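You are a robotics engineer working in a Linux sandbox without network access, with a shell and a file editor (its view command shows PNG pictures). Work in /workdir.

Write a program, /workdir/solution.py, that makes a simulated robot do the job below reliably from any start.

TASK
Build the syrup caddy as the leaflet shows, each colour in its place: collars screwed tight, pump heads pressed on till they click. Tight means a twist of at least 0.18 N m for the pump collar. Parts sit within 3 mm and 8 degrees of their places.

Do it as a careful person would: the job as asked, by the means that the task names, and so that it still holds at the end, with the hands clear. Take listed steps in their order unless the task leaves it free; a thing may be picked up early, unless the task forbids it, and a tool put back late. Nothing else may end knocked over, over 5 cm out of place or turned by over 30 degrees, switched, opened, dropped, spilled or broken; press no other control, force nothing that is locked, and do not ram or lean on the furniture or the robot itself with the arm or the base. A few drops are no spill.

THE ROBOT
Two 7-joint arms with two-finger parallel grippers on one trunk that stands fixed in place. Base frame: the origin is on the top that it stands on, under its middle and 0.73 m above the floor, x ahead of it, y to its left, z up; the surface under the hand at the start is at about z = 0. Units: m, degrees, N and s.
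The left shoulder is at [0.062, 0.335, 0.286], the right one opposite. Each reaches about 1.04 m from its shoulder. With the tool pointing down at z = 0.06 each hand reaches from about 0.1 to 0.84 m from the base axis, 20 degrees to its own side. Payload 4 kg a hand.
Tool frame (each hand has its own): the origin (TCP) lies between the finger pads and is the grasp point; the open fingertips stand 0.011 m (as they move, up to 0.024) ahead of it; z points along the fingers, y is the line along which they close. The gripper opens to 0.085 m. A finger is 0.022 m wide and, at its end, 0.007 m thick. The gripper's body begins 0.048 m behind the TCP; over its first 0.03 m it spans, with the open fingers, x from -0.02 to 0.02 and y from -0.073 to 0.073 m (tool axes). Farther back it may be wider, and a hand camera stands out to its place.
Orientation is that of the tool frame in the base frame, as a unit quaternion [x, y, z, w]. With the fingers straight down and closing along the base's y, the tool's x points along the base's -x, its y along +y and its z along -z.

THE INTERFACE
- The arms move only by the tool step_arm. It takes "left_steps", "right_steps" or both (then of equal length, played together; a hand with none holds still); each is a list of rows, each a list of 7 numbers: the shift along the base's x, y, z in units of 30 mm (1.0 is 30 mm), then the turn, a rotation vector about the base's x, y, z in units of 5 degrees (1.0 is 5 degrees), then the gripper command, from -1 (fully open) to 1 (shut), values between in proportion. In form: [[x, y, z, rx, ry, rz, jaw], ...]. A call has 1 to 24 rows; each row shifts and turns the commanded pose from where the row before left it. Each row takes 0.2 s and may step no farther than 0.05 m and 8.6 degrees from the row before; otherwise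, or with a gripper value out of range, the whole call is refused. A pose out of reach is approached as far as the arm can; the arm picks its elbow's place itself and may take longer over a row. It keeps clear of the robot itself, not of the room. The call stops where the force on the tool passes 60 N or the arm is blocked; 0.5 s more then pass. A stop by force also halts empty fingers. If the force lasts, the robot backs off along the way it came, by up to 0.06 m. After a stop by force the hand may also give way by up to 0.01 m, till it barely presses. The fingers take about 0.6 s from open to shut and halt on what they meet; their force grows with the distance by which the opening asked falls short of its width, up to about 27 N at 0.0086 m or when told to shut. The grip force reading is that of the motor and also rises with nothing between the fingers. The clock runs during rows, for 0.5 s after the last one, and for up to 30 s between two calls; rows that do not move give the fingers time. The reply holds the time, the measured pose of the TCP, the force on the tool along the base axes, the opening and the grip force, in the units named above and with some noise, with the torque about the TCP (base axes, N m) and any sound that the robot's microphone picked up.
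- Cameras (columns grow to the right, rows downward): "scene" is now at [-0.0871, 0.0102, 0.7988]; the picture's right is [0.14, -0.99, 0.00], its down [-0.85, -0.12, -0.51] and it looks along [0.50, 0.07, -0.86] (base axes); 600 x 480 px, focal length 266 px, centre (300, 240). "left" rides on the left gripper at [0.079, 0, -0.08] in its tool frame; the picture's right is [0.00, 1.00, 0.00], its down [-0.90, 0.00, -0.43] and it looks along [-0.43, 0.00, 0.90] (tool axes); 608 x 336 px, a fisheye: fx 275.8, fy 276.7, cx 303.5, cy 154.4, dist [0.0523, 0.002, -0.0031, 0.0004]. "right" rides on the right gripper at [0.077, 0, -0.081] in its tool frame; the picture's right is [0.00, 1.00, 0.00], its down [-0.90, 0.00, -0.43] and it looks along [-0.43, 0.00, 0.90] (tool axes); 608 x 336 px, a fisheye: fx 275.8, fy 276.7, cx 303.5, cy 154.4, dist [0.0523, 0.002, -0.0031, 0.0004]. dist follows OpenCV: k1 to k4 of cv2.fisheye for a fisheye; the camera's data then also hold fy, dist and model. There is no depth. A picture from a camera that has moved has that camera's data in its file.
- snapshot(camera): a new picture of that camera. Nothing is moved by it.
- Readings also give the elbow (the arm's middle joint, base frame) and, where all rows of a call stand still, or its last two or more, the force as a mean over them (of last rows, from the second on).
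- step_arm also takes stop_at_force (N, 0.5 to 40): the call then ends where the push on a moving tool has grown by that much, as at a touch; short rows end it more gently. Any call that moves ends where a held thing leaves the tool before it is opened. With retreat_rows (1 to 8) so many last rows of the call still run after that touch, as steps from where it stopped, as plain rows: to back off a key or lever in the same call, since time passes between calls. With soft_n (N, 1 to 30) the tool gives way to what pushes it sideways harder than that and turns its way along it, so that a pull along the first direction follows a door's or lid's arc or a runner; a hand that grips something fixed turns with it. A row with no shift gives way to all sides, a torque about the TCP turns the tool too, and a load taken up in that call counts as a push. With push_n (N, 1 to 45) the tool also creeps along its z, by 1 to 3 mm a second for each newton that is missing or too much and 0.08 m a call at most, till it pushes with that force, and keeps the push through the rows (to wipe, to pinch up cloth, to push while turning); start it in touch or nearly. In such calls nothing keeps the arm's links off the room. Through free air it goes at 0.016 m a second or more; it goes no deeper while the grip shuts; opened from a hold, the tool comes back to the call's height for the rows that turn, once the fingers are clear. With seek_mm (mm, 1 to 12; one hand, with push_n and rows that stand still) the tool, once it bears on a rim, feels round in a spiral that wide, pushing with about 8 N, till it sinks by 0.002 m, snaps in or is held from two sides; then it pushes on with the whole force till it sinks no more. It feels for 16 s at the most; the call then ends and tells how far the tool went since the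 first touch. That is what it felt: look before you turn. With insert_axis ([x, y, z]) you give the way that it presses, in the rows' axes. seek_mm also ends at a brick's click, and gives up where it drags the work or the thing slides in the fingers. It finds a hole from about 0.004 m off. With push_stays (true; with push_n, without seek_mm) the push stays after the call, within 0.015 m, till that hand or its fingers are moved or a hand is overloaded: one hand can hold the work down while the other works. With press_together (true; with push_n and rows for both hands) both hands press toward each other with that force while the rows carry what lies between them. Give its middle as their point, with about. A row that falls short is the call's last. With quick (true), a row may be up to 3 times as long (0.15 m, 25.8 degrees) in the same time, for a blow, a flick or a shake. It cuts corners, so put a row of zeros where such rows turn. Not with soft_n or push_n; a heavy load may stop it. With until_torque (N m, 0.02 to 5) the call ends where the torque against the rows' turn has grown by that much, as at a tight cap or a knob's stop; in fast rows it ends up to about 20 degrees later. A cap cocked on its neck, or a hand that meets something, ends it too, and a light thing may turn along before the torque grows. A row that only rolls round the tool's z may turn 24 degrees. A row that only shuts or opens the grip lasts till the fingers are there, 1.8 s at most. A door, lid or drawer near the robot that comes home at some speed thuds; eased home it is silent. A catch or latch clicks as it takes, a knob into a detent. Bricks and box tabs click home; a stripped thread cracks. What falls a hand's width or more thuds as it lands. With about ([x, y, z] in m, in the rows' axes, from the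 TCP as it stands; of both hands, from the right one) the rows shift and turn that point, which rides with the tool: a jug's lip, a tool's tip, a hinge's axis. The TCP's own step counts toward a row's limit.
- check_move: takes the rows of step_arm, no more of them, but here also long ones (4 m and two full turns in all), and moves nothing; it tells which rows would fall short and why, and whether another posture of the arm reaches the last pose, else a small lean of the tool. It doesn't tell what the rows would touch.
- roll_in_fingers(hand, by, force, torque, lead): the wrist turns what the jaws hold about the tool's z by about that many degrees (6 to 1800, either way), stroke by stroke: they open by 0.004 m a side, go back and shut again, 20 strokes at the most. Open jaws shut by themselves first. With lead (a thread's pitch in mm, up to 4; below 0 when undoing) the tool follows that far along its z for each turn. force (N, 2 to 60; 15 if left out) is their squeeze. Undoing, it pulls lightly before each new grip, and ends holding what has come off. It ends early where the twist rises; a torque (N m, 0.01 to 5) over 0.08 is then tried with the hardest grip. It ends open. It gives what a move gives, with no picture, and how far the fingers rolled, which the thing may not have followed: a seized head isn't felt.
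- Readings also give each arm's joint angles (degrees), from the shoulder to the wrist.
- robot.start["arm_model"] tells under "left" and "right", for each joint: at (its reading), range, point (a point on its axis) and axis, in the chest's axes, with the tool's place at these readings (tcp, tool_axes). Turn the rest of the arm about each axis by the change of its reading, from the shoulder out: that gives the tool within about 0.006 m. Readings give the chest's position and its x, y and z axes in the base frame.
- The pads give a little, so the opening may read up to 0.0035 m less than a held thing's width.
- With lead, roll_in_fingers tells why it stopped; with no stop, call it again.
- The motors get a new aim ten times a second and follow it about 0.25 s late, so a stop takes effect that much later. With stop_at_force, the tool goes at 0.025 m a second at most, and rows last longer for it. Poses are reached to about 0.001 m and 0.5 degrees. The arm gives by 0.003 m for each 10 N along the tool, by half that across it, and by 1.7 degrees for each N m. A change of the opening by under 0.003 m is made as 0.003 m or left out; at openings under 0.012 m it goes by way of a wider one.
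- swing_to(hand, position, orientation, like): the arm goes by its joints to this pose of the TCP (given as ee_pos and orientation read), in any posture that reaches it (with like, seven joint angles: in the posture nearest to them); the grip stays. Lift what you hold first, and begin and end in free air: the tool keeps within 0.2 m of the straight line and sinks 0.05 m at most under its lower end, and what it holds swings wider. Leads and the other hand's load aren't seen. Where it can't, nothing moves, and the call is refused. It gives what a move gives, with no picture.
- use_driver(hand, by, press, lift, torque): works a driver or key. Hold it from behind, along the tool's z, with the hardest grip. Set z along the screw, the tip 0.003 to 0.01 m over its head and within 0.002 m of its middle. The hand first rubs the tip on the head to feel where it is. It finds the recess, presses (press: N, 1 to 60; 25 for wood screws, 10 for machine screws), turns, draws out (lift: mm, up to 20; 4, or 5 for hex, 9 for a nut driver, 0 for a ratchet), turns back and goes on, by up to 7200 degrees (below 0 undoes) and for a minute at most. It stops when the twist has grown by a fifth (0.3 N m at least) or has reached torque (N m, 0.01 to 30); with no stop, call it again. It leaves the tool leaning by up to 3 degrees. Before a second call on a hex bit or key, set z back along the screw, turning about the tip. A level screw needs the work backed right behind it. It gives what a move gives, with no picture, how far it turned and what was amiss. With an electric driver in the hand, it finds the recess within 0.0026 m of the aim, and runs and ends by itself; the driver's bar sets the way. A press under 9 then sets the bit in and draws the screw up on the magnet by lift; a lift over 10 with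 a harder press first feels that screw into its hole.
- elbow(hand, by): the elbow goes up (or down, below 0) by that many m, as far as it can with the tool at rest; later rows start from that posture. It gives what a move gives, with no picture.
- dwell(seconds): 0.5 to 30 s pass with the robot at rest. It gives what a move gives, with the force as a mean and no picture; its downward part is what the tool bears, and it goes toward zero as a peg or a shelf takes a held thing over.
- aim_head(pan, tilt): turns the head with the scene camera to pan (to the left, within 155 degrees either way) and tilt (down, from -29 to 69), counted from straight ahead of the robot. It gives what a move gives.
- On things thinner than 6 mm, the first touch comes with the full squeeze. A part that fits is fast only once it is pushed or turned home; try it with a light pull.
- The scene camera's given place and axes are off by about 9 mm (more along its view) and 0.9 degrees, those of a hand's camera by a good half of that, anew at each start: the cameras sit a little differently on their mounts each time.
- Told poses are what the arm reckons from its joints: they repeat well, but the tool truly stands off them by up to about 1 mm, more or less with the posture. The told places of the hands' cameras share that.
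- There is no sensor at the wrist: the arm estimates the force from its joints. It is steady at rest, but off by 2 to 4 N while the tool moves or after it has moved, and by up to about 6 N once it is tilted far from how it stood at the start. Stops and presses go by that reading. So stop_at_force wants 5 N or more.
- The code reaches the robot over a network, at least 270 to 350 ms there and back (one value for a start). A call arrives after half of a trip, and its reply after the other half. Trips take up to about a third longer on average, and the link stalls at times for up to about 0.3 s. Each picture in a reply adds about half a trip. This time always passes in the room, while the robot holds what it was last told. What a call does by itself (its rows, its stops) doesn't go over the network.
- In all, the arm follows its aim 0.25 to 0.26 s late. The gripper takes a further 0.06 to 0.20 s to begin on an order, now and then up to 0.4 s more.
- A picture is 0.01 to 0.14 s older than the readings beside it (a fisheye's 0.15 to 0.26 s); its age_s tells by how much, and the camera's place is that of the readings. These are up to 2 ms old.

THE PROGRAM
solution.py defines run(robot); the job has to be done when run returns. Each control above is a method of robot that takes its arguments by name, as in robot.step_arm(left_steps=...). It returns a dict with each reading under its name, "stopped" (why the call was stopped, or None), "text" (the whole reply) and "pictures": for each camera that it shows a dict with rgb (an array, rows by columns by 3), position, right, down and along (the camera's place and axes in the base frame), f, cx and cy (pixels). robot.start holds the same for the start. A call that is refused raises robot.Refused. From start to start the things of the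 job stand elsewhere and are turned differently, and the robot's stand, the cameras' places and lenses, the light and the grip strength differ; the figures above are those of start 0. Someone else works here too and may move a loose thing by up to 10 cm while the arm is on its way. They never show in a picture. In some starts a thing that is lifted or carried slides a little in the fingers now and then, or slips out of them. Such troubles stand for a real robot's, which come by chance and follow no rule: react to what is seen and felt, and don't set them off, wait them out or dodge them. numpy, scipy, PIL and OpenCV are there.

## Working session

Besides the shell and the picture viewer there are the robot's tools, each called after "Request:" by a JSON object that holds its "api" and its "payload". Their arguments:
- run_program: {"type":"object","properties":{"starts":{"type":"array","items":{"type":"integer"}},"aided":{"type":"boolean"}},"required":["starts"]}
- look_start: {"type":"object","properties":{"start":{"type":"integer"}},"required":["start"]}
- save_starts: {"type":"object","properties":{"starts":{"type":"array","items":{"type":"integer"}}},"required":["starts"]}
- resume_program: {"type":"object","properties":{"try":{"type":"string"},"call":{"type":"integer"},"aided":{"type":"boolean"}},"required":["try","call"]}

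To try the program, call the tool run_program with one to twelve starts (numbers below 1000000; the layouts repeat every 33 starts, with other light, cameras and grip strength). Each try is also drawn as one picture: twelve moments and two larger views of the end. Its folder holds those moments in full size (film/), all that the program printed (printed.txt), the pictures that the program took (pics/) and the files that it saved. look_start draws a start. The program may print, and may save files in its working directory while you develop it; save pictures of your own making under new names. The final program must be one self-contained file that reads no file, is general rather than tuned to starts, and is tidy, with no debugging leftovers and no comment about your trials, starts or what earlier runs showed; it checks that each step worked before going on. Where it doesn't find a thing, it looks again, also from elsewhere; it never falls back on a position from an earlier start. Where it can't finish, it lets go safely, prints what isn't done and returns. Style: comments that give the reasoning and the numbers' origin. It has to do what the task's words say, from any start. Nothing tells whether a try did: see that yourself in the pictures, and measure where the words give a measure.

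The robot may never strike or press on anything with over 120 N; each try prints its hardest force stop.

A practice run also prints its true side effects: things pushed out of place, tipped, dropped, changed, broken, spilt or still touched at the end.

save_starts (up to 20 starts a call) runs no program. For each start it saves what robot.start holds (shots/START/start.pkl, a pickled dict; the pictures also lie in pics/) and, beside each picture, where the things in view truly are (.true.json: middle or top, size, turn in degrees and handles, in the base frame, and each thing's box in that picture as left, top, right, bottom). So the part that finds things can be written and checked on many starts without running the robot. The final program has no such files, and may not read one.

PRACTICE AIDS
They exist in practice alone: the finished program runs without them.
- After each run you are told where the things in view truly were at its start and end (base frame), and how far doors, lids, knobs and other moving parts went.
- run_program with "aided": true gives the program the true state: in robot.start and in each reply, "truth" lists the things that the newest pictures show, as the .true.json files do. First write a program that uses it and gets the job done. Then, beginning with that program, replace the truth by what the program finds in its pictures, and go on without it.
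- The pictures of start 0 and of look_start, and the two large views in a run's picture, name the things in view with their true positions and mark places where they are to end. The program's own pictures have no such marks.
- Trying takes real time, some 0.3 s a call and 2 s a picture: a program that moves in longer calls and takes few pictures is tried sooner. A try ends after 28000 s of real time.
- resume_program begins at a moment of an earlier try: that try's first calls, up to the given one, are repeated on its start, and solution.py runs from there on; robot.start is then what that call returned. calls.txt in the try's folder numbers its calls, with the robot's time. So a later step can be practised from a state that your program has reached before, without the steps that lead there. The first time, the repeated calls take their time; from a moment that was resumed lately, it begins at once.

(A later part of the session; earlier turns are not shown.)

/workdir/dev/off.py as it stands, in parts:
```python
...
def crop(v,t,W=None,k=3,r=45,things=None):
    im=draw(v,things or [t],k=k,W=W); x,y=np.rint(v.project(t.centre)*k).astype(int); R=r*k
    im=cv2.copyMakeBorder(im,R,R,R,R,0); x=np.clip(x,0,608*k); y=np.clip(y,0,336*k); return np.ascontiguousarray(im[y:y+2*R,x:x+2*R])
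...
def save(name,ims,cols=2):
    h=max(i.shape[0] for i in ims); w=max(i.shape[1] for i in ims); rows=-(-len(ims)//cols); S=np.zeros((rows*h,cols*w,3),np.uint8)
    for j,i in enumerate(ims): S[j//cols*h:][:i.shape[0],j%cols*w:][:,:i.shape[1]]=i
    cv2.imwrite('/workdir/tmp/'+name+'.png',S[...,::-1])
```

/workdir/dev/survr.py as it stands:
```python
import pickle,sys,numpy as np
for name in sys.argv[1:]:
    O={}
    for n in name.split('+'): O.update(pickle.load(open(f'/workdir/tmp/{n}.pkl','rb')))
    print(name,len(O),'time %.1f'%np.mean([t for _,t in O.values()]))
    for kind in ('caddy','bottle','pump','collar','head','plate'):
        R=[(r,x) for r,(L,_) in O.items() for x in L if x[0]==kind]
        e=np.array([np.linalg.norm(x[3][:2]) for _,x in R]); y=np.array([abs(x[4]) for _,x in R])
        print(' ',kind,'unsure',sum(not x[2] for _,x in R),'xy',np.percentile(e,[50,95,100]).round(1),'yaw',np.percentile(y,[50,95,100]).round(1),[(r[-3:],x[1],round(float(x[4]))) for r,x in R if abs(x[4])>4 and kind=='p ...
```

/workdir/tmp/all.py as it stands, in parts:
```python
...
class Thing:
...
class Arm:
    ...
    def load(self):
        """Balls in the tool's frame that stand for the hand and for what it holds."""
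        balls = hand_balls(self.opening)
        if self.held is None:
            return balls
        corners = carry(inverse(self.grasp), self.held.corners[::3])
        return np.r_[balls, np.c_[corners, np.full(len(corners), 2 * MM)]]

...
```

```bash
cd /workdir; cat /tmp/bash_jobs.1000/70d105ab00b2/stdout | tail -20; grep -n "build_in\|PRINT\|SKEW" runs/035_start6/log.txt | cut -c1-150; W=190 sh dev/L 035_start6 215 400 'ZZZ' | head -150
```

```text
s_old 36 time 61.7
  caddy unsure 1 xy [0.7 1.7 2.2] yaw [0.2 0.5 0.7] []
  bottle unsure 2 xy [ 1.6  4.1 32.8] yaw [0.3 1.4 1.9] []
  pump unsure 0 xy [1.  2.  2.7] yaw [0. 0. 0.] []
  collar unsure 1 xy [0.9 2.2 3.3] yaw [0. 0. 0.] []
  head unsure 2 xy [ 1.2  3.8 27.3] yaw [  0.8   2.9 156.7] []
  plate unsure 11 xy [1.2 4.6 8.6] yaw [ 1.2  8.7 19.6] [('156', 'mango', 4), ('162', 'mango', 7), ('171', 'mango', 20), ('172', 'mango', 18), ('176', 'mango', 8), ('178', 'mango', 18), ('180', 'mango', 8), ('186', 'mango', 19), ('187', 'mango', 7), ('188', 'mango', 12), ('189', 'mango', 7), ('192', 'mango', 9)]
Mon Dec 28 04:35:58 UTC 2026
52: 107.3    46 > build_in (ginger plate)
61: 159.9    47 SKEWED ginger plate
77: 171.3    49 ! build_in (ginger plate) swing_to was refused: it found no way there; nothing moved
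78: 171.3    49 PRINT Trying again: swing_to was refused: it found no way there; nothing moved.
79: 171.3    49 > build_in (ginger plate)
88: 171.3    49 ! build_in (ginger plate) swing_to was refused: it found no way there; nothing moved
89: 171.3    49 PRINT Trying again: swing_to was refused: it found no way there; nothing moved.
111: 216.7    57 > build_in (ginger plate)
151: 265.0    59 > build_in (lime plate)
160: 281.4    60 SKEWED lime plate
186: 314.5    62 > build_in (mango plate)
202: 353.1    64 SKEWED mango plate
226: 383.6    67 PRINT The caddy is built.
215 84 st l {1} [346.7 97.0 54.3|t162.7 y5.1] F [-0.2, -0.4, 0.4] w 0.06 
216 85 st l {4} [361.4 94.8 102.7|t162.8 y5.1] F [0.6, -0.9, -1.6] w 0.06 
216 CK 1 call 86
216 > build_in (ginger plate)
216 = in_the_way (ginger plate ()) -> None 
216 = to_pick (ginger plate) -> (left G(0, 0, 90)) 
219 87 st l {1} [361.2 94.8 102.3|t162.8 y5.1] F [0.5, -0.9, -1.8] w 0.06 
220 88 st l {3} [362.1 95.1 196.1|t163.0 y5.1] F [0.0, 0.7, -1.1] w 0.06 
222 89 sw l [344.1 99.2 192.8|t179.6 y-7.7] F [0.1, -0.5, 0.6] w 0.06 
227 91 st l {16, sf: 12} [343.8 99.0 101.1|t179.6 y-7.7] F [-0.2, -0.4, 1.4] w 0.06 
227 = confirm (ginger plate v25) -> True [344.1 97.7 12.6|t0.1 y-97.5] ERR[ 0.1 -0.3 -0.4] true t0 y83.0
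229 93 st l {1} [343.7 97.8 102.3|t179.6 y-7.7] F [-0.3, 0.9, 0.0] w 0.06 
233 94 st l {13, sf: 9} [344.1 97.2 53.3|t179.6 y-7.7] F [0.0, -1.2, 0.5] w 0.06 
234 95 st l {1, sf: 9} [344.1 98.8 52.6|t179.5 y-7.1] F [-0.8, 0.5, 2.1] w 0.06 
235 96 st l {1, sf: 9} [344.3 97.3 52.7|t179.7 y-7.7] F [-0.9, 1.0, 0.9] w 0.06 
237 97 st l {1} [344.2 97.9 52.5|t179.7 y-7.5] F [0.4, 3.5, 1.2] w 0.046 
240 98 st l {9} [343.9 97.3 214.8|t179.6 y-7.6] F [-0.1, -0.7, -1.9] w 0.046 
240 fit ginger plate v26 [344.0 97.2 174.9|t0.4 y-97.6] -> [343.4 97.2 174.9|t0.3 y-97.7] share 0.40
240 search ginger plate v26 [344.0 97.2 174.9|t0.4 y-97.6] -> [340.4 97.1 172.5|t2.2 y-97.2] share 0.69
240 = measure_held (left) -> v26 [343.4 97.2 174.9|t0.3 y-97.7] ERR[ 0.5  0.2 -0.1] true t0 y83.0 inhand [-0.7 0.1 39.9|t179.4 y90.1]
240 = to_go_on (left) -> (build [320.8 -75.5 12.5|t0.3 y-97.7]) 
240 > insert (left [320.8 -75.5 12.5|t0.3 y-97.7] True)
242 100 sw l [320.7 -75.7 214.1|t179.3 y-7.5] F [0.7, 0.7, 0.6] w 0.046 
249 101 st l {23, sf: 12} [321.2 -75.6 80.9|t178.8 y-7.5] F [0.9, -1.0, 0.3] w 0.046 
249 fit ginger plate v27 [321.2 -75.8 41.0|t0.6 y-97.6] -> [319.9 -75.7 41.0|t0.8 y-97.8] share 0.57
249 search ginger plate v27 [321.2 -75.8 41.0|t0.6 y-97.6] -> [317.1 -75.3 36.0|t0.8 y-97.4] share 0.65
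249 = measure_held (left) -> v27 [319.9 -75.7 41.0|t0.8 y-97.8] ERR[-0.9  0.3 -1. ] true t1 y83.0 inhand [-2.1 0.2 39.9|t178.1 y90.3]
249 fit metal caddy v27 [372.3 6.3 -0.4|t0.3 y-97.7] -> [372.3 5.5 -0.4|t0.2 y-97.3] share 0.60
249 = measure_seat (ginger plate v27) -> [321.4 -76.8 12.5|t0.2 y-97.3] caddy [372.3 5.5 -0.4|t0.2 y-97.3] ERR[ 0.2 -0.5 -0.9] true t0 y-97.0
251 103 st l {3, sf: 12} [321.8 -76.0 67.3|t178.1 y-7.5] F [-0.9, -1.3, 2.3] w 0.046 
252 104 st l {1, sf: 12} [321.5 -77.3 67.5|t178.2 y-7.0] F [1.0, 0.3, 0.9] w 0.046 
254 105 st l {8, sf: 8} [322.8 -77.8 64.3|t177.6 y-7.0] F [-0.6, -0.8, 1.8] w 0.046 stopped in row 4 (left hand): the force on the tool changed by as much as was asked; the commanded pose no
255 106 st l {6, sf: 8} [322.6 -77.5 64.1|t177.4 y-7.0] F [-0.9, -0.3, 0.9] w 0.046 stopped in row 3 (left hand): the force on the tool changed by as much as was asked; the commanded pose no
255 = lower (left [321.4 -76.8 12.5|t0.2 y-97.3] 0.009 8) -> None high 11.7
262 107 st l {2, 'push_n': 8, 'seek_mm': 4, 'insert_axis': [0, 0, -1]} [319.3 -76.3 52.3|t176.4 y-7.6] F [1.3, -0.2, 1.8] w 0.046 stopped in row 2 (left hand): it sank and bears again, or is
262 = feel_in (8 4) -> left joints allow a turn about the tool's z of: [280.0, -180.0] | the left tool went since the first touch: [-0.0033, 0.0011, -0.0119] | stopped in row 2 (left hand): 
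263 108 st l {1} [319.2 -76.3 52.2|t176.6 y-7.6] F [0.2, -0.6, 0.0] w 0.06 
265 109 st l {4} [316.3 -75.9 102.9|t176.5 y-7.6] F [0.3, -1.4, -0.5] w 0.06 
265 fit metal caddy v28 [372.3 5.5 -0.4|t0.2 y-97.3] -> [372.2 5.4 -0.4|t0.2 y-97.4] share 0.62
265 = measure_seat (ginger plate v28) -> [321.2 -76.7 12.4|t0.2 y-97.4] caddy [372.2 5.4 -0.4|t0.2 y-97.4] ERR[ 0.1 -0.6 -0.9] true t0 y-97.0
265 fit ginger plate v28 [321.2 -76.7 12.4|t0.2 y-97.4] -> [321.6 -77.0 12.4|t0.2 y-97.5] share 0.56
265 = check (ginger plate v28) -> None [321.6 -77.0 12.4|t0.2 y-97.5] ERR[ 0.5  0.  -0.6] true t0 y83.0
265 CK 2 call 110
265 > build_in (lime plate)
265 = in_the_way (lime plate ()) -> None 
265 = to_pick (lime plate) -> (right G(0, 0, 90)) 
267 111 st r {1} [350.1 -309.7 659.6|t144.8 y-0.3] F [0.1, -0.9, -2.1] w 0.0604 
269 112 st l {3} [316.5 -76.0 193.3|t176.4 y-7.6] F [-1.1, 1.3, -0.8] w 0.06 
272 113 sw l [349.5 310.6 660.1|t145.1 y0.1] F [-0.8, -0.4, 2.4] w 0.06 
276 114 sw r [388.5 -333.2 191.6|t179.8 y0.1] F [2.2, 0.4, 2.2] w 0.06 
281 116 st r {16, sf: 12} [388.3 -333.4 99.4|t179.7 y0.1] F [0.7, 0.4, 3.3] w 0.06 
281 = confirm (lime plate v30) -> True [388.5 -333.8 9.1|t0.3 y89.8] ERR[-1.5  0.3  0.1] true t0 y-90.0
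281 SKEWED lime plate
283 118 st r {2} [388.5 -333.4 98.8|t179.6 y-11.6] F [-1.0, 0.6, 0.1] w 0.0604 
287 119 st r {13, sf: 9} [388.7 -333.4 48.7|t179.6 y-11.1] F [1.5, -1.0, 1.1] w 0.06 
288 120 st r {1} [388.3 -333.4 49.2|t179.6 y-11.1] F [3.3, 0.6, 0.9] w 0.0456 
291 121 st r {9} [389.2 -333.7 215.3|t179.6 y-11.1] F [1.3, -0.7, -0.5] w 0.0456 
291 fit lime plate v31 [389.5 -334.0 175.2|t0.4 y78.9] -> [388.9 -333.6 175.3|t0.5 y80.1] share 0.29
291 = measure_held (right) -> v31 [376.7 -333.5 159.5|t25.7 y90.9] ERR[ -5.5   1.  -17.3] true t0 y-90.0 inhand [-12.6 1.9 55.8|t154.1 y-102.0]
291 = to_go_on (right) -> (build [343.7 97.8 12.5|t0.2 y82.6]) 
291 > insert (right [343.7 97.8 12.5|t0.2 y82.6] True)
294 123 st r {1} [388.3 -333.6 231.5|t179.6 y-11.1] F [1.9, 2.1, 0.6] w 0.0456 
300 124 sw r [330.2 97.8 229.5|t154.0 y-20.6] F [1.7, -2.2, 0.9] w 0.0456 
306 125 st r {23, sf: 12} [330.4 97.9 96.7|t153.8 y-20.9] F [1.2, 0.3, 2.2] w 0.0456 
306 fit lime plate v32 [343.7 97.9 41.1|t0.4 y82.5] -> [344.4 97.6 41.2|t1.4 y82.2] share 0.45
306 = measure_held (right) -> v32 [344.4 97.6 41.2|t1.4 y82.2] ERR[  3.    0.6 -17.8] true t26 y-98.0 inhand [-11.9 1.9 55.9|t155.1 y-101.7]
306 fit metal caddy v32 [372.2 5.4 -0.4|t0.2 y-97.4] -> [371.4 5.6 -0.4|t0.3 y-97.6] share 0.60
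306 = measure_seat (lime plate v32) -> [343.3 98.1 12.4|t0.3 y-97.6] caddy [371.4 5.6 -0.4|t0.3 y-97.6] ERR[-0.7 -0.4 -0.9] true t0 y-97.0
309 127 st r {3, sf: 12} [330.7 98.4 82.6|t155.1 y-20.3] F [1.5, -1.3, 1.0] w 0.0456 
311 128 st r {7, sf: 8} [330.0 99.0 64.9|t154.5 y-20.3] F [0.9, 0.2, 0.5] w 0.0456 
311 = lower (right [343.3 98.1 12.4|t0.3 y82.4] 0.009 8) -> None high -3.1
312 129 st r {1} [331.0 98.9 65.3|t154.6 y-20.3] F [0.4, 0.6, 0.6] w 0.06 
314 130 st r {4} [308.7 100.4 110.5|t154.5 y-20.3] F [1.6, -1.3, -1.9] w 0.06 
314 fit metal caddy v33 [371.4 5.6 -0.4|t0.3 y-97.6] -> [371.3 5.8 -0.3|t0.3 y-97.6] share 0.68
314 = measure_seat (lime plate v33) -> [343.2 98.3 12.3|t0.3 y-97.6] caddy [371.3 5.8 -0.4|t0.3 y-97.6] ERR[-0.9 -0.2 -0.9] true t0 y-97.0
314 fit lime plate v33 [343.2 98.3 12.3|t0.3 y82.4] -> [343.9 98.0 12.3|t0.4 y82.1] share 0.69
314 = check (lime plate v33) -> None [343.9 98.0 12.3|t0.4 y82.1] ERR[29.8 -7.  21.3] true t114 y-97.0
314 CK 3 call 131
314 > build_in (mango plate)
314 > find (lime plate)
314 > look_at ([0.3438 0.098  0.0303])
316 132 st r {3} [308.7 100.2 197.9|t154.6 y-20.3] F [0.4, 0.4, 1.0] w 0.06 
322 133 sw r [350.2 -310.0 660.1|t145.1 y-0.1] F [-0.1, 1.9, -1.0] w 0.06 
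326 134 sw l [358.2 178.4 194.4|t149.8 y80.0] F [0.4, 0.8, 2.5] w 0.06 
330 136 sw l [420.5 125.7 194.4|t150.2 y19.9] F [-0.7, -0.5, 0.3] w 0.06 
336 138 sw l [261.9 97.7 194.4|t150.2 y179.9] F [0.2, -0.1, 2.0] w 0.06 
336 = recognise (lime plate True [0.3438 0.098  0.0303]) -> 0.5016 [333.0 101.7 2.5|t90.0 y-97.4] ERR[ 1.1 -1.  -6.5] true t114 y-97.0
336 = in_the_way (mango plate ()) -> None 
336 = to_pick (mango plate) -> (right G(0, 0, 90)) 
339 140 st r {1} [350.3 -309.9 659.9|t145.1 y-0.1] F [0.1, 1.9, -1.0] w 0.06 
344 141 sw l [350.0 309.7 660.3|t145.1 y0.4] F [-0.8, -0.4, 0.1] w 0.06 
348 142 sw r [474.9 -334.2 192.6|t179.8 y1.3] F [-0.5, 1.2, 1.9] w 0.06 
353 144 st r {16, sf: 12} [474.2 -333.9 98.9|t179.6 y1.4] F [1.0, 1.2, -0.4] w 0.06 
353 = confirm (mango plate v38) -> True [474.1 -333.7 9.6|t0.1 y89.6] ERR[-1.9  0.3  0.6] true t0 y-90.0
353 SKEWED mango plate
355 146 st r {2} [474.0 -334.1 100.4|t179.7 y10.6] F [0.4, -1.8, 0.7] w 0.06 
358 147 st r {13, sf: 9} [474.2 -333.2 49.5|t179.7 y10.4] F [1.6, 0.8, 2.9] w 0.06 
360 148 st r {1} [474.5 -333.2 49.9|t179.7 y10.4] F [1.5, 1.2, 2.4] w 0.0456 
363 149 st r {9} [473.6 -333.9 214.9|t179.6 y10.4] F [1.0, -0.7, -0.4] w 0.0456 
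363 fit mango plate v39 [473.3 -334.1 174.6|t0.4 y100.4] -> [473.0 -334.1 174.7|t0.5 y98.7] share 0.26
363 = measure_held (right) -> v39 [472.3 -334.1 174.3|t1.2 y89.6] ERR[-2.4  0.1  0.3] true t1 y-90.0 inhand [-1.6 -0.2 40.6|t178.5 y-79.1]
363 = to_go_on (right) -> (build [331.5 11.1 12.4|t0.3 y82.4]) 
363 > insert (right [331.5 11.1 12.4|t0.3 y82.4] True)
368 151 sw r [331.7 11.1 214.9|t178.2 y3.6] F [2.1, -1.9, -0.8] w 0.0456 
375 152 st r {23, sf: 12} [332.0 10.6 81.9|t178.2 y3.1] F [1.2, 1.1, 1.3] w 0.0456 
375 fit mango plate v40 [331.7 10.6 41.2|t0.5 y82.2] -> [331.3 10.9 41.2|t0.3 y83.6] share 0.54
375 = measure_held (right) -> v40 [331.3 10.9 41.2|t0.3 y83.6] ERR[-1.8 -0.1  0.2] true t2 y-98.0 inhand [-2.0 -0.5 40.6|t178.4 y-80.5]
375 fit metal caddy v40 [371.3 5.8 -0.4|t0.3 y-97.6] -> [371.1 6.2 0.0|t0.3 y-97.8] share 0.55
375 = measure_seat (mango plate v40) -> [331.4 11.6 12.4|t0.3 y-97.8] caddy [371.1 6.2 -0.4|t0.3 y-97.8] ERR[-1.   0.2 -0.9] true t0 y-97.0
378 154 st r {3, sf: 12} [332.0 11.4 68.0|t178.2 y2.0] F [0.7, 1.1, 1.6] w 0.0456 
380 155 st r {8, sf: 8} [330.9 11.1 54.9|t178.7 y2.2] F [0.2, 1.0, -0.1] w 0.0456 stopped in row 8 (right hand): the force on the tool changed by as much as was asked; the commanded pose now
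380 = lower (right [331.4 11.6 12.4|t0.3 y82.2] 0.009 8) -> None high 1.8
381 156 st r {1} [332.3 11.8 55.0|t178.2 y1.7] F [-0.9, 0.1, -0.6] w 0.0604 
383 157 st r {4} [330.3 11.6 105.3|t178.2 y1.6] F [1.1, 0.7, 1.1] w 0.0604 
383 fit metal caddy v41 [371.1 6.2 -0.4|t0.3 y-97.8] -> [371.3 6.1 -0.1|t0.3 y-97.7] share 0.62
383 = measure_seat (mango plate v41) -> [331.6 11.5 12.4|t0.3 y-97.7] caddy [371.3 6.1 -0.4|t0.3 y-97.7] ERR[-0.8  0.2 -0.9] true t0 y-97.0
383 fit mango plate v41 [331.6 11.5 12.4|t0.3 y82.3] -> [331.4 11.6 12.2|t0.9 y82.1] share 0.75
383 = check (mango plate v41) -> None [331.4 11.6 12.2|t0.9 y82.1] ERR[-0.9  0.7 -0.8] true t0 y-98.0
383 PRINT The caddy is built.
385 159 st r {3} [330.0 12.0 193.9|t178.0 y1.7] F [-1.0, 0.1, -0.3] w 0.0604 
389 160 sw r [349.9 -310.1 659.9|t144.9 y-0.1] F [2.3, -1.8, -1.0] w 0.0604 
389 end
```

```bash
cd /workdir; sed -n 52,110p runs/035_start6/log.txt | cut -c1-230; cd dev; cat > x9.py <<'E'
from world import *
D=load('035_start6'); ims=[]
for n in (31,32,33):
    fs=[f for f in D['fits'] if f[0]==n and f[1]=='plate']; v=D['V'][n]
    ims.append(crop(v,Thing('plate','lime',fs[0][4]),k=3,r=100))
save('z',ims,3)
E
python3 x9.py
```

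```text
 107.3    46 > build_in (ginger plate)
 107.3    46 = in_the_way (ginger plate ()) -> None 
 107.3    47 = to_pick (ginger plate) -> (left G(0, 20, 90)) 
 139.3    47    51 step_arm l {'left_steps': 1} [350.0 310.3 659.9|t145.0 y-0.2] F [0.9, -0.3, 1.1] w 0.0604 q [10, -15, 1, 60, 6, 100, -7] 
 146.5    47    52 swing_to r {} [349.9 -309.7 659.9|t144.8 y-0.1] F [-0.1, -0.6, -2.0] w 0.0851 q [10, -15, 0, 60, 6, 100, -7] 
 150.7    47    53 swing_to l {} [479.7 -23.3 286.7|t165.4 y-92.0] F [1.2, 1.6, 1.1] w 0.0604 q [46, 41, -1, 53, 13, 95, 45] 
 154.5    47    54 swing_to l {} [280.3 -333.8 194.4|t160.1 y179.2] F [0.5, 0.0, 0.9] w 0.0604 q [79, 59, -2, 35, 22, 84, 98] 
 159.9    47    56 step_arm l {'left_steps': 17, 'stop_at_force': 12} [280.6 -333.2 95.3|t160.2 y179.3] F [1.5, 0.1, 1.9] w 0.0604 q [80, 62, -1, 46, 21, 69, 94] 
 159.9    47 = confirm (ginger plate v19) -> True [305.7 -334.5 9.0|t0.1 y90.1] ERR[ 1.7 -0.5  0. ] true t0 y-90.0
 159.9    47 SKEWED ginger plate
 162.0    47    58 step_arm l {'left_steps': 2} [284.2 -338.9 95.7|t160.2 y-168.9] F [0.0, -0.3, 1.3] w 0.0604 q [80, 68, 1, 32, 19, 81, 86] 
 165.5    47    59 step_arm l {'left_steps': 13, 'stop_at_force': 9} [302.0 -334.9 47.0|t160.2 y-169.1] F [0.9, -0.2, 1.8] w 0.0604 q [79, 71, 1, 35, 19, 75, 85] 
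 166.5    47    60 step_arm l {'left_steps': 1, 'stop_at_force': 9} [300.6 -335.1 48.4|t160.2 y-169.0] F [1.6, -1.5, 1.2] w 0.0604 q [79, 70, 1, 36, 19, 75, 85] 
 168.5    47    61 step_arm l {'left_steps': 1} [300.5 -335.7 49.3|t159.8 y-168.8] F [-0.7, -1.2, 3.6] w 0.0456 q [79, 70, 2, 36, 20, 74, 85] 
 171.3    47    62 step_arm l {'left_steps': 9} [301.0 -334.9 213.7|t159.6 y-168.9] F [1.0, -1.5, -0.2] w 0.0456 q [79, 68, 1, 11, 19, 100, 94] 
 171.3    48     fit ginger plate v20 [306.5 -333.8 173.5|t0.4 y101.1] -> [306.8 -333.6 173.8|t0.8 y99.1] share 0.32
 171.3    49 = measure_held (left) -> v20 [308.1 -333.0 174.6|t3.5 y92.3] ERR[2.6 0.  0.6] true t1 y-90.0 inhand [6.7 0.5 39.2|t161.7 y99.3]
 171.3    49 = to_go_on (left) -> (build [320.8 -75.5 12.5|t0.3 y-97.7]) 
 171.3    49 > insert (left [320.8 -75.5 12.5|t0.3 y-97.7] True)
 171.3    49    64 swing_to l {} [301.0 -334.9 213.7|t159.6 y-168.9] F [1.0, -1.5, -0.2] w 0.0456 q [79, 68, 1, 11, 19, 100, 94] 
 171.3    49    65 swing_to l {} [301.0 -334.9 213.7|t159.6 y-168.9] F [1.0, -1.5, -0.2] w 0.0456 q [79, 68, 1, 11, 19, 100, 94] 
 171.3    49    66 swing_to l {} [301.0 -334.9 213.7|t159.6 y-168.9] F [1.0, -1.5, -0.2] w 0.0456 q [79, 68, 1, 11, 19, 100, 94] 
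 171.3    49    67 swing_to l {} [301.0 -334.9 213.7|t159.6 y-168.9] F [1.0, -1.5, -0.2] w 0.0456 q [79, 68, 1, 11, 19, 100, 94] 
 171.3    49    68 swing_to l {} [301.0 -334.9 213.7|t159.6 y-168.9] F [1.0, -1.5, -0.2] w 0.0456 q [79, 68, 1, 11, 19, 100, 94] 
 171.3    49 ! insert (left [320.8 -75.5 12.5|t0.3 y-97.7] True) swing_to was refused: it found no way there; nothing moved
 171.3    49 ! build_in (ginger plate) swing_to was refused: it found no way there; nothing moved
 171.3    49 PRINT Trying again: swing_to was refused: it found no way there; nothing moved.
 171.3    49 > build_in (ginger plate)
 171.3    49 = to_go_on (left) -> (build [320.8 -75.5 12.5|t0.3 y-97.7]) 
 171.3    49 > insert (left [320.8 -75.5 12.5|t0.3 y-97.7] True)
 171.3    49    69 swing_to l {} [301.0 -334.9 213.7|t159.6 y-168.9] F [1.0, -1.5, -0.2] w 0.0456 q [79, 68, 1, 11, 19, 100, 94] 
 171.3    49    70 swing_to l {} [301.0 -334.9 213.7|t159.6 y-168.9] F [1.0, -1.5, -0.2] w 0.0456 q [79, 68, 1, 11, 19, 100, 94] 
 171.3    49    71 swing_to l {} [301.0 -334.9 213.7|t159.6 y-168.9] F [1.0, -1.5, -0.2] w 0.0456 q [79, 68, 1, 11, 19, 100, 94] 
 171.3    49    72 swing_to l {} [301.0 -334.9 213.7|t159.6 y-168.9] F [1.0, -1.5, -0.2] w 0.0456 q [79, 68, 1, 11, 19, 100, 94] 
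 171.3    49    73 swing_to l {} [301.0 -334.9 213.7|t159.6 y-168.9] F [1.0, -1.5, -0.2] w 0.0456 q [79, 68, 1, 11, 19, 100, 94] 
 171.3    49 ! insert (left [320.8 -75.5 12.5|t0.3 y-97.7] True) swing_to was refused: it found no way there; nothing moved
 171.3    49 ! build_in (ginger plate) swing_to was refused: it found no way there; nothing moved
 171.3    49 PRINT Trying again: swing_to was refused: it found no way there; nothing moved.
 171.3    49 > get_rid (left)
 171.3    49     fit ginger plate v21 [308.1 -333.0 174.6|t3.5 y92.3] -> [308.3 -333.2 174.6|t3.5 y92.0] share 0.67
 171.3    50 = measure_held (left) -> v21 [308.3 -333.2 174.6|t3.5 y92.0] ERR[ 2.7 -0.2  0.5] true t1 y-90.0 inhand [6.6 0.2 39.3|t161.9 y99.5]
 171.3    55 = to_go_on (left) -> (stage [344.5 98.9 12.4|t0.3 y-97.7]) 
 171.3    55 > set_down (left [344.5 98.9 12.4|t0.3 y-97.7])
 171.3    55 > insert (left [344.5 98.9 12.4|t0.3 y-97.7] False)
 191.3    55    75 swing_to l {} [350.4 98.1 213.5|t162.1 y2.2] F [0.2, -1.7, -0.9] w 0.0456 q [32, 26, 1, 94, -8, 76, -30] 
 197.4    55    76 step_arm l {'left_steps': 23, 'stop_at_force': 12} [350.2 97.2 80.1|t162.2 y2.3] F [0.9, 0.7, 0.6] w 0.0456 q [32, 38, 0, 103, -9, 56, -28] 
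 197.4    55     fit ginger plate v22 [344.6 98.8 40.7|t0.5 y-97.8] -> [344.8 98.7 40.3|t0.4 y-97.8] share 0.63
 197.4    57 = measure_held (left) -> v22 [344.8 98.7 40.3|t0.4 y-97.8] ERR[-1.1  0.6  0.3] true t3 y80.0 inhand [6.9 0.4 39.6|t162.5 y99.6]
 200.5    57    78 step_arm l {'left_steps': 3, 'stop_at_force': 12} [349.4 98.3 67.5|t162.4 y2.1] F [0.4, -1.1, -0.8] w 0.0456 q [32, 39, 0, 104, -10, 53, -27] 
 201.6    57    79 step_arm l {'left_steps': 1, 'stop_at_force': 12} [349.3 96.6 67.1|t163.1 y2.1] F [-0.8, 0.1, 0.6] w 0.0456 q [33, 39, 0, 105, -9, 52, -28] 
 202.7    57    80 step_arm l {'left_steps': 1, 'stop_at_force': 12} [350.0 97.8 67.1|t163.1 y2.7] F [-0.1, 0.6, 0.4] w 0.0456 q [33, 38, 0, 105, -9, 52, -28] 
 204.3    57    81 step_arm l {'left_steps': 8, 'stop_at_force': 8} [349.9 97.8 65.5|t162.6 y2.6] F [-1.7, -1.0, 0.1] w 0.0456 q [32, 39, 0, 104, -9, 53, -28] stopped in row 4 (left hand): the force on the tool changed by as much 
 205.9    57    82 step_arm l {'left_steps': 7, 'stop_at_force': 8} [349.9 97.3 65.5|t162.6 y2.5] F [-0.4, -0.7, 1.1] w 0.0456 q [32, 39, 0, 104, -9, 53, -28] stopped in row 4 (left hand): the force on the tool changed by as much 
 205.9    57 = lower (left [344.5 98.9 12.4|t0.3 y-97.7] 0.009 8) -> None high 13.3
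 213.6    57    83 step_arm l {'left_steps': 2, 'push_n': 8, 'seek_mm': 4, 'insert_axis': [0, 0, -1]} [346.8 97.0 54.4|t162.8 y5.1] F [0.4, -0.3, 1.2] w 0.0456 q [33, 40, 1, 105, -10, 51, -30] stopped in row 2 (left hand): it sank
 213.6    57 = feel_in (8 4) -> left joints allow a turn about the tool's z of: [280.0, -200.0] | the left tool went since the first touch: [-0.0031, -0.0007, -0.0107] | stopped in row 2 (left hand): it sank and bears again, or is
 215.0    57    84 step_arm l {'left_steps': 1} [346.7 97.0 54.3|t162.7 y5.1] F [-0.2, -0.4, 0.4] w 0.06 q [33, 40, 1, 105, -10, 51, -30] 
 216.7    57    85 step_arm l {'left_steps': 4} [361.4 94.8 102.7|t162.8 y5.1] F [0.6, -0.9, -1.6] w 0.06 q [33, 36, 1, 101, -9, 60, -31] 
 216.7    57 CK 1 call 86
```

View /workdir/tmp/z.png

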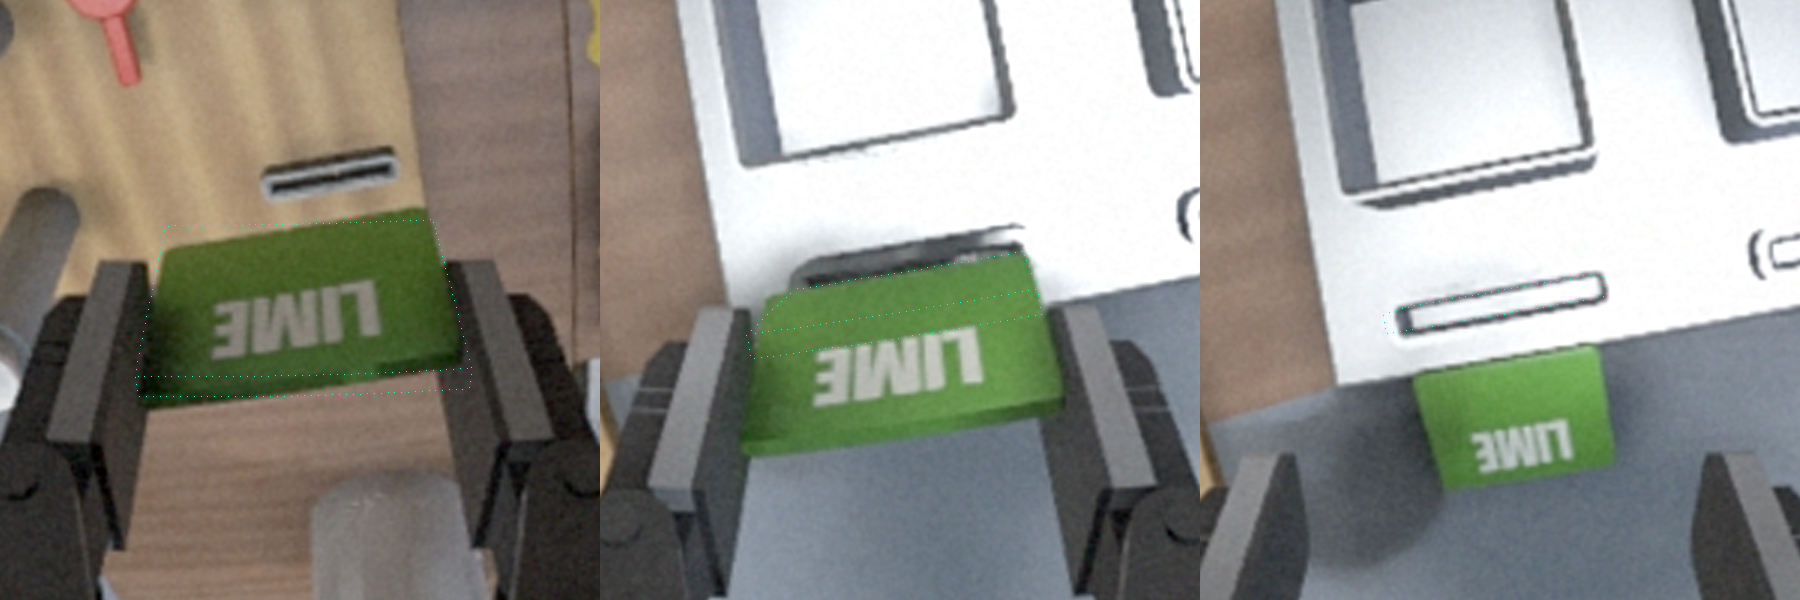

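```bash
cd /workdir; grep -l "found no way there" runs/*/log.txt runs/*/printed.txt; cat dev/swings.py | head -40; grep -n "def clearance" -A22 src/p4_world.py; python3 dev/survr.py s_old s_new 2>&1 | tail -8
```

```text
runs/016_start22/log.txt
runs/016_start32/log.txt
runs/018_start77/log.txt
runs/018_start83/log.txt
runs/019_start136/log.txt
runs/019_start142/log.txt
runs/020_start150/log.txt
runs/026_start161/log.txt
runs/035_start6/log.txt
runs/016_start22/printed.txt
runs/016_start32/printed.txt
runs/018_start77/printed.txt
runs/018_start83/printed.txt
runs/019_start136/printed.txt
runs/019_start142/printed.txt
runs/020_start150/printed.txt
runs/026_start161/printed.txt
runs/027_start173/printed.txt
runs/028_start190/printed.txt
runs/035_start6/printed.txt
import glob,re,numpy as np,pickle
R=[]
for f in sorted(glob.glob('/workdir/runs/*/log.txt')):
    last={}; tprev=cprev=None
    for l in open(f):
        m=re.match(r'\s*([\d.]+)\s+(\d+)\s+(\d+) (\w+) ([lr]) .*?\[([-\d. ]+)\|t([\d.]+) y([-\d.]+)\].* q \[([-\d, ]+)\]',l)
        if not m: continue
        t,c,n,ctl,h=float(m[1]),int(m[2]),int(m[3]),m[4],m[5]; q=np.array(eval('['+m[9]+']')); p=np.array(m[6].split(),float)
        if ctl=='swing_to' and h in last and tprev is not None and np.abs(q-last[h][0]).max()>0:
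            R.append((f,n,h,t-tprev,c-cprev,last[h][0],q,last[h][1],p))
        last[h]=(q,p); tprev,cprev=t,c
pickle.dump(R,open('/workdir/tmp/swings.pkl','wb'))
dt=np.array([r[3] for r in R]); cpu=np.array([r[4] for r in R]); dq=np.array([np.abs(r[6]-r[5]).max() for r in R]); dp=np.array([np.linalg.norm(r[8]-r[7]) for r in R])
print(len(R))
ok=cpu==0
for a in range(0,340,30):
    s=ok&(dq>=a)&(dq<a+30)
    if s.any(): print(a,s.sum(),np.percentile(dt[s],[0,10,50,90,99,100]).round(1))
b,a=np.polyfit(dq[ok&(dq>20)],dt[ok&(dq>20)],1); res=dt-(a+b*dq)
print(a,b,np.percentile(res[ok&(dq>20)],[1,10,50,90,99,99.9]).round(2))
s=np.flatnonzero((res-cpu>1.6)&(dq>20))
print(len(s))
for i in s[np.argsort(-(res-cpu)[s])][:25]:
    r=R[i]; print(r[0].split('/')[-2],r[1],r[2],'%.1f cpu %d dq %d'%(res[i],cpu[i],dq[i]),r[7].round(),r[8].round(),(r[6]-r[5]).tolist())
169:    def clearance(self, balls, things):
170-        """For each row of balls, their least distance from the top, the walls and the things (50 mm at most)."""
171-        centres, radii = balls[..., :3], balls[..., 3]
172-        gaps = centres[..., 2] - self.floor_at(centres, self.bumps) + 2 * MM      # heights are known best
173-        for axis, wall in enumerate(self.walls):
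174-            gaps = np.minimum(gaps, wall - 6 * MM - centres[..., axis])     # a wall is found to about a map cell
175-        gaps = np.minimum(gaps, centres[..., 1] - RIGHT_END)
176-        low, high = centres.min((0, 1)), centres.max((0, 1))
177-        for thing in things:
178-            if norm(thing.centre - thing.centre.clip(low, high)) < thing.reach + 0.1:
179-                near = norm(centres - thing.centre) < thing.reach + radii + 0.05
180-                gaps[near] = np.minimum(gaps[near], thing.distance(centres[near]))
181-        return (gaps - radii).min(-1).clip(None, 0.05)
182-
183-    def best_views(self, thing, centre, views, count):
184-        """The views that show most of the thing there, the near ones first."""
185-        screens = self.screens(thing)
186-        probes = centre + 0.4 * thing.reach * np.r_[np.eye(3)[:2], -np.eye(3)[:2], [UP * 0.5, UP * 0.1]]
187-        worth = [np.mean(view.read(view.clear, view.project(probes)) * ~screens.hide(probes, view.eye))
188-                 / norm(centre - view.eye) for view in views]
189-        return [views[k] for k in np.argsort(worth)[::-1][:count] if worth[k] > 0.3 * max(worth)]
190-
191-    def find_caddy(self, caddy, views):
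  collar unsure 1 xy [0.9 2.2 3.3] yaw [0. 0. 0.] []
  head unsure 2 xy [ 1.2  3.8 27.3] yaw [  0.8   2.9 156.7] []
  plate unsure 11 xy [1.2 4.6 8.6] yaw [ 1.2  8.7 19.6] [('156', 'mango', 4), ('162', 'mango', 7), ('171', 'mango', 20), ('172', 'mango', 18), ('176', 'mango', 8), ('178', 'mango', 18), ('180', 'mango', 8), ('186', 'mango', 19), ('187', 'mango', 7), ('188', 'mango', 12), ('189', 'mango', 7), ('192', 'mango', 9)]
Traceback (most recent call last):
  File "/workdir/dev/survr.py", line 4, in <module>
    for n in name.split('+'): O.update(pickle.load(open(f'/workdir/tmp/{n}.pkl','rb')))
                                                   ~~~~^^^^^^^^^^^^^^^^^^^^^^^^^^^^^^
FileNotFoundError: [Errno 2] No such file or directory: '/workdir/tmp/s_new.pkl'
```

```bash
cd /workdir; for r in 016_start22 016_start32 018_start77 018_start83 019_start136 019_start142 020_start150 026_start161; do echo == $r; n=$(grep -n "found no way there" runs/$r/log.txt | head -1 | cut -d: -f1); sed -n "$((n-3)),$((n+14))p" runs/$r/log.txt | grep -E "swing_to|PRINT|insert|get_rid" | cut -c1-170 | head -7; done
```

```text
== 016_start22
1252.9   111    394 swing_to r {} [320.0 -136.8 351.1|t94.9 y-24.2] F [-0.6, 1.2, -8.6] w 0.0421 q [-13, 33, 0, 114, -55, 105, -23] 
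1252.9   111    395 swing_to r {} [320.0 -136.8 351.1|t94.9 y-24.2] F [-0.6, 1.2, -8.6] w 0.0421 q [-13, 33, 0, 114, -55, 105, -23] 
1252.9   111    396 swing_to r {} [320.0 -136.8 351.1|t94.9 y-24.2] F [-0.6, 1.2, -8.6] w 0.0421 q [-13, 33, 0, 114, -55, 105, -23] 
1252.9   111 ! hand_over (left G(1, 0, 15)) swing_to was refused: it found no way there; nothing moved
1252.9   111 ! build_in (mango head) swing_to was refused: it found no way there; nothing moved
1252.9   111 PRINT Trying again: swing_to was refused: it found no way there; nothing moved.
1259.0   112    397 swing_to r {} [350.2 -310.3 660.0|t145.0 y0.0] F [1.9, -2.5, -3.1] w 0.0421 q [10, -15, 0, 60, 6, 100, -7] 
== 016_start32
1141.5   105    364 swing_to r {} [322.1 -130.9 356.3|t95.3 y-149.3] F [-2.7, 2.0, -0.8] w 0.0416 q [-12, 32, 0, 114, -56, 105, -68] 
1141.5   105    365 swing_to r {} [322.1 -130.9 356.3|t95.3 y-149.3] F [-2.7, 2.0, -0.8] w 0.0416 q [-12, 32, 0, 114, -56, 105, -68] 
1141.5   105    366 swing_to r {} [322.1 -130.9 356.3|t95.3 y-149.3] F [-2.7, 2.0, -0.8] w 0.0416 q [-12, 32, 0, 114, -56, 105, -68] 
1141.5   105 ! hand_over (left G(0, 0, 345)) swing_to was refused: it found no way there; nothing moved
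1141.5   105 ! build_in (mango head) swing_to was refused: it found no way there; nothing moved
1141.5   105 PRINT Trying again: swing_to was refused: it found no way there; nothing moved.
1147.3   106    367 swing_to r {} [349.5 -309.8 660.6|t144.8 y0.2] F [1.0, -1.9, 1.4] w 0.0416 q [9, -15, 0, 60, 5, 100, -6] 
== 018_start77
 751.1   118    302 swing_to l {} [323.8 130.0 357.6|t97.4 y-14.3] F [-2.7, -4.4, -0.9] w 0.0504 q [-11, 30, 1, 113, -56, 105, 4] 
 751.1   118    303 swing_to l {} [323.8 130.0 357.6|t97.4 y-14.3] F [-2.7, -4.4, -0.9] w 0.0504 q [-11, 30, 1, 113, -56, 105, 4] 
 751.1   118    304 swing_to l {} [323.8 130.0 357.6|t97.4 y-14.3] F [-2.7, -4.4, -0.9] w 0.0504 q [-11, 30, 1, 113, -56, 105, 4] 
 751.1   118 ! hand_over (right G(0, 0, 0)) swing_to was refused: it found no way there; nothing moved
 751.1   118 ! build_in (black collar) swing_to was refused: it found no way there; nothing moved
 751.1   118 PRINT Trying again: swing_to was refused: it found no way there; nothing moved.
 757.9   119    305 swing_to l {} [349.6 309.9 660.4|t145.1 y0.1] F [1.1, 1.7, -1.7] w 0.0504 q [10, -15, 0, 60, 5, 100, -7] 
== 018_start83
1372.9   135    437 swing_to r {} [319.9 -130.8 357.1|t95.8 y-145.1] F [-0.3, -1.3, -0.1] w 0.0424 q [-12, 31, 0, 114, -56, 105, -58] 
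1372.9   135    438 swing_to r {} [319.9 -130.8 357.1|t95.8 y-145.1] F [-0.3, -1.3, -0.1] w 0.0424 q [-12, 31, 0, 114, -56, 105, -58] 
1372.9   135    439 swing_to r {} [319.9 -130.8 357.1|t95.8 y-145.1] F [-0.3, -1.3, -0.1] w 0.0424 q [-12, 31, 0, 114, -56, 105, -58] 
1372.9   135 ! hand_over (left G(0, 0, 0)) swing_to was refused: it found no way there; nothing moved
1372.9   135 ! build_in (mango head) swing_to was refused: it found no way there; nothing moved
1372.9   135 PRINT Trying again: swing_to was refused: it found no way there; nothing moved.
1379.0   136    440 swing_to r {} [349.3 -310.1 660.3|t144.8 y-0.3] F [-0.8, 0.0, -2.3] w 0.0424 q [10, -15, 0, 60, 6, 100, -7] 
== 019_start136
1391.8   215    446 swing_to l {} [319.8 89.5 354.7|t104.8 y143.6] F [0.5, 1.9, -0.6] w 0.0504 q [-1, 28, 2, 108, -56, 102, -106] 
1394.7   215    447 swing_to l {} [378.0 100.2 369.3|t93.8 y166.6] F [1.5, 2.3, -2.2] w 0.0504 q [-9, 31, 1, 114, -68, 101, -127] 
1394.7   215    448 swing_to l {} [378.0 100.2 369.3|t93.8 y166.6] F [1.5, 2.3, -2.2] w 0.0504 q [-9, 31, 1, 114, -68, 101, -127] 
1394.7   215 ! hand_over (right G(0, 0, 0)) swing_to was refused: it found no way there; nothing moved
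1394.7   215 ! build_in (black collar) swing_to was refused: it found no way there; nothing moved
1394.7   215 PRINT Trying again: swing_to was refused: it found no way there; nothing moved.
1404.1   217    449 swing_to l {} [350.0 309.7 660.4|t145.1 y-0.0] F [1.2, 0.8, -4.3] w 0.0504 q [7, -15, -1, 60, 4, 100, -6] 
== 019_start142
 310.1    86    106 swing_to r {} [567.5 284.5 203.7|t133.5 y-172.7] F [2.3, 0.0, -1.1] w 0.0503 q [63, 57, -3, 51, 52, 54, 98] 
 310.1    86    107 swing_to r {} [567.5 284.5 203.7|t133.5 y-172.7] F [2.3, 0.0, -1.1] w 0.0503 q [63, 57, -3, 51, 52, 54, 98] 
 310.1    87    108 swing_to r {} [567.5 284.5 203.7|t133.5 y-172.7] F [2.3, 0.0, -1.1] w 0.0503 q [63, 57, -3, 51, 52, 54, 98] 
 310.1    87 ! hand_over (right G(0, 0, 0)) swing_to was refused: it found no way there; nothing moved
 310.1    87 ! build_in (ginger bottle) swing_to was refused: it found no way there; nothing moved
 310.1    87 PRINT Trying again: swing_to was refused: it found no way there; nothing moved.
 310.1    88    109 swing_to r {} [567.5 284.5 203.7|t133.5 y-172.7] F [2.3, 0.0, -1.1] w 0.0503 q [63, 57, -3, 51, 52, 54, 98] 
== 020_start150
1352.4   193    424 swing_to r {} [306.0 -96.7 316.8|t101.6 y-138.9] F [1.1, -2.2, 0.9] w 0.042 q [-2, 33, 2, 113, -54, 100, -77] 
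1352.4   193    425 swing_to r {} [306.0 -96.7 316.8|t101.6 y-138.9] F [1.1, -2.2, 0.9] w 0.042 q [-2, 33, 2, 113, -54, 100, -77] 
1352.4   193    426 swing_to r {} [306.0 -96.7 316.8|t101.6 y-138.9] F [1.1, -2.2, 0.9] w 0.042 q [-2, 33, 2, 113, -54, 100, -77] 
1352.4   193 ! hand_over (left G(0, 0, 330)) swing_to was refused: it found no way there; nothing moved
1352.4   193 ! build_in (ginger head) swing_to was refused: it found no way there; nothing moved
1352.4   193 PRINT Trying again: swing_to was refused: it found no way there; nothing moved.
1359.2   194    427 swing_to r {} [349.9 -310.0 660.1|t145.2 y0.0] F [0.2, 1.0, -1.8] w 0.042 q [8, -15, -1, 60, 5, 100, -6] 
== 026_start161
 918.3   178    314 swing_to r {} [213.2 324.9 324.1|t166.2 y82.4] F [0.0, 1.7, 0.2] w 0.05 q [74, 43, -2, 41, -2, 83, 7] 
 920.4   178    315 swing_to r {} [223.5 382.3 247.1|t162.4 y92.7] F [0.2, 0.6, 0.9] w 0.05 q [76, 50, -2, 42, 2, 70, 14] 
 920.4   178    316 swing_to r {} [223.5 382.3 247.1|t162.4 y92.7] F [0.2, 0.6, 0.9] w 0.05 q [76, 50, -2, 42, 2, 70, 14] 
 920.4   178 ! build_in (black collar) swing_to was refused: it found no way there; nothing moved
 920.4   178 PRINT Trying again: swing_to was refused: it found no way there; nothing moved.
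 924.3   181    318 swing_to r {} [223.4 382.0 247.9|t162.3 y92.6] F [0.2, 0.5, 0.6] w 0.05 q [76, 50, -2, 42, 2, 70, 14] 
 926.0   181    319 swing_to r {} [302.5 392.4 247.0|t157.0 y85.9] F [-0.3, 0.9, 0.1] w 0.05 q [69, 51, -3, 42, -1, 64, 15] 
```

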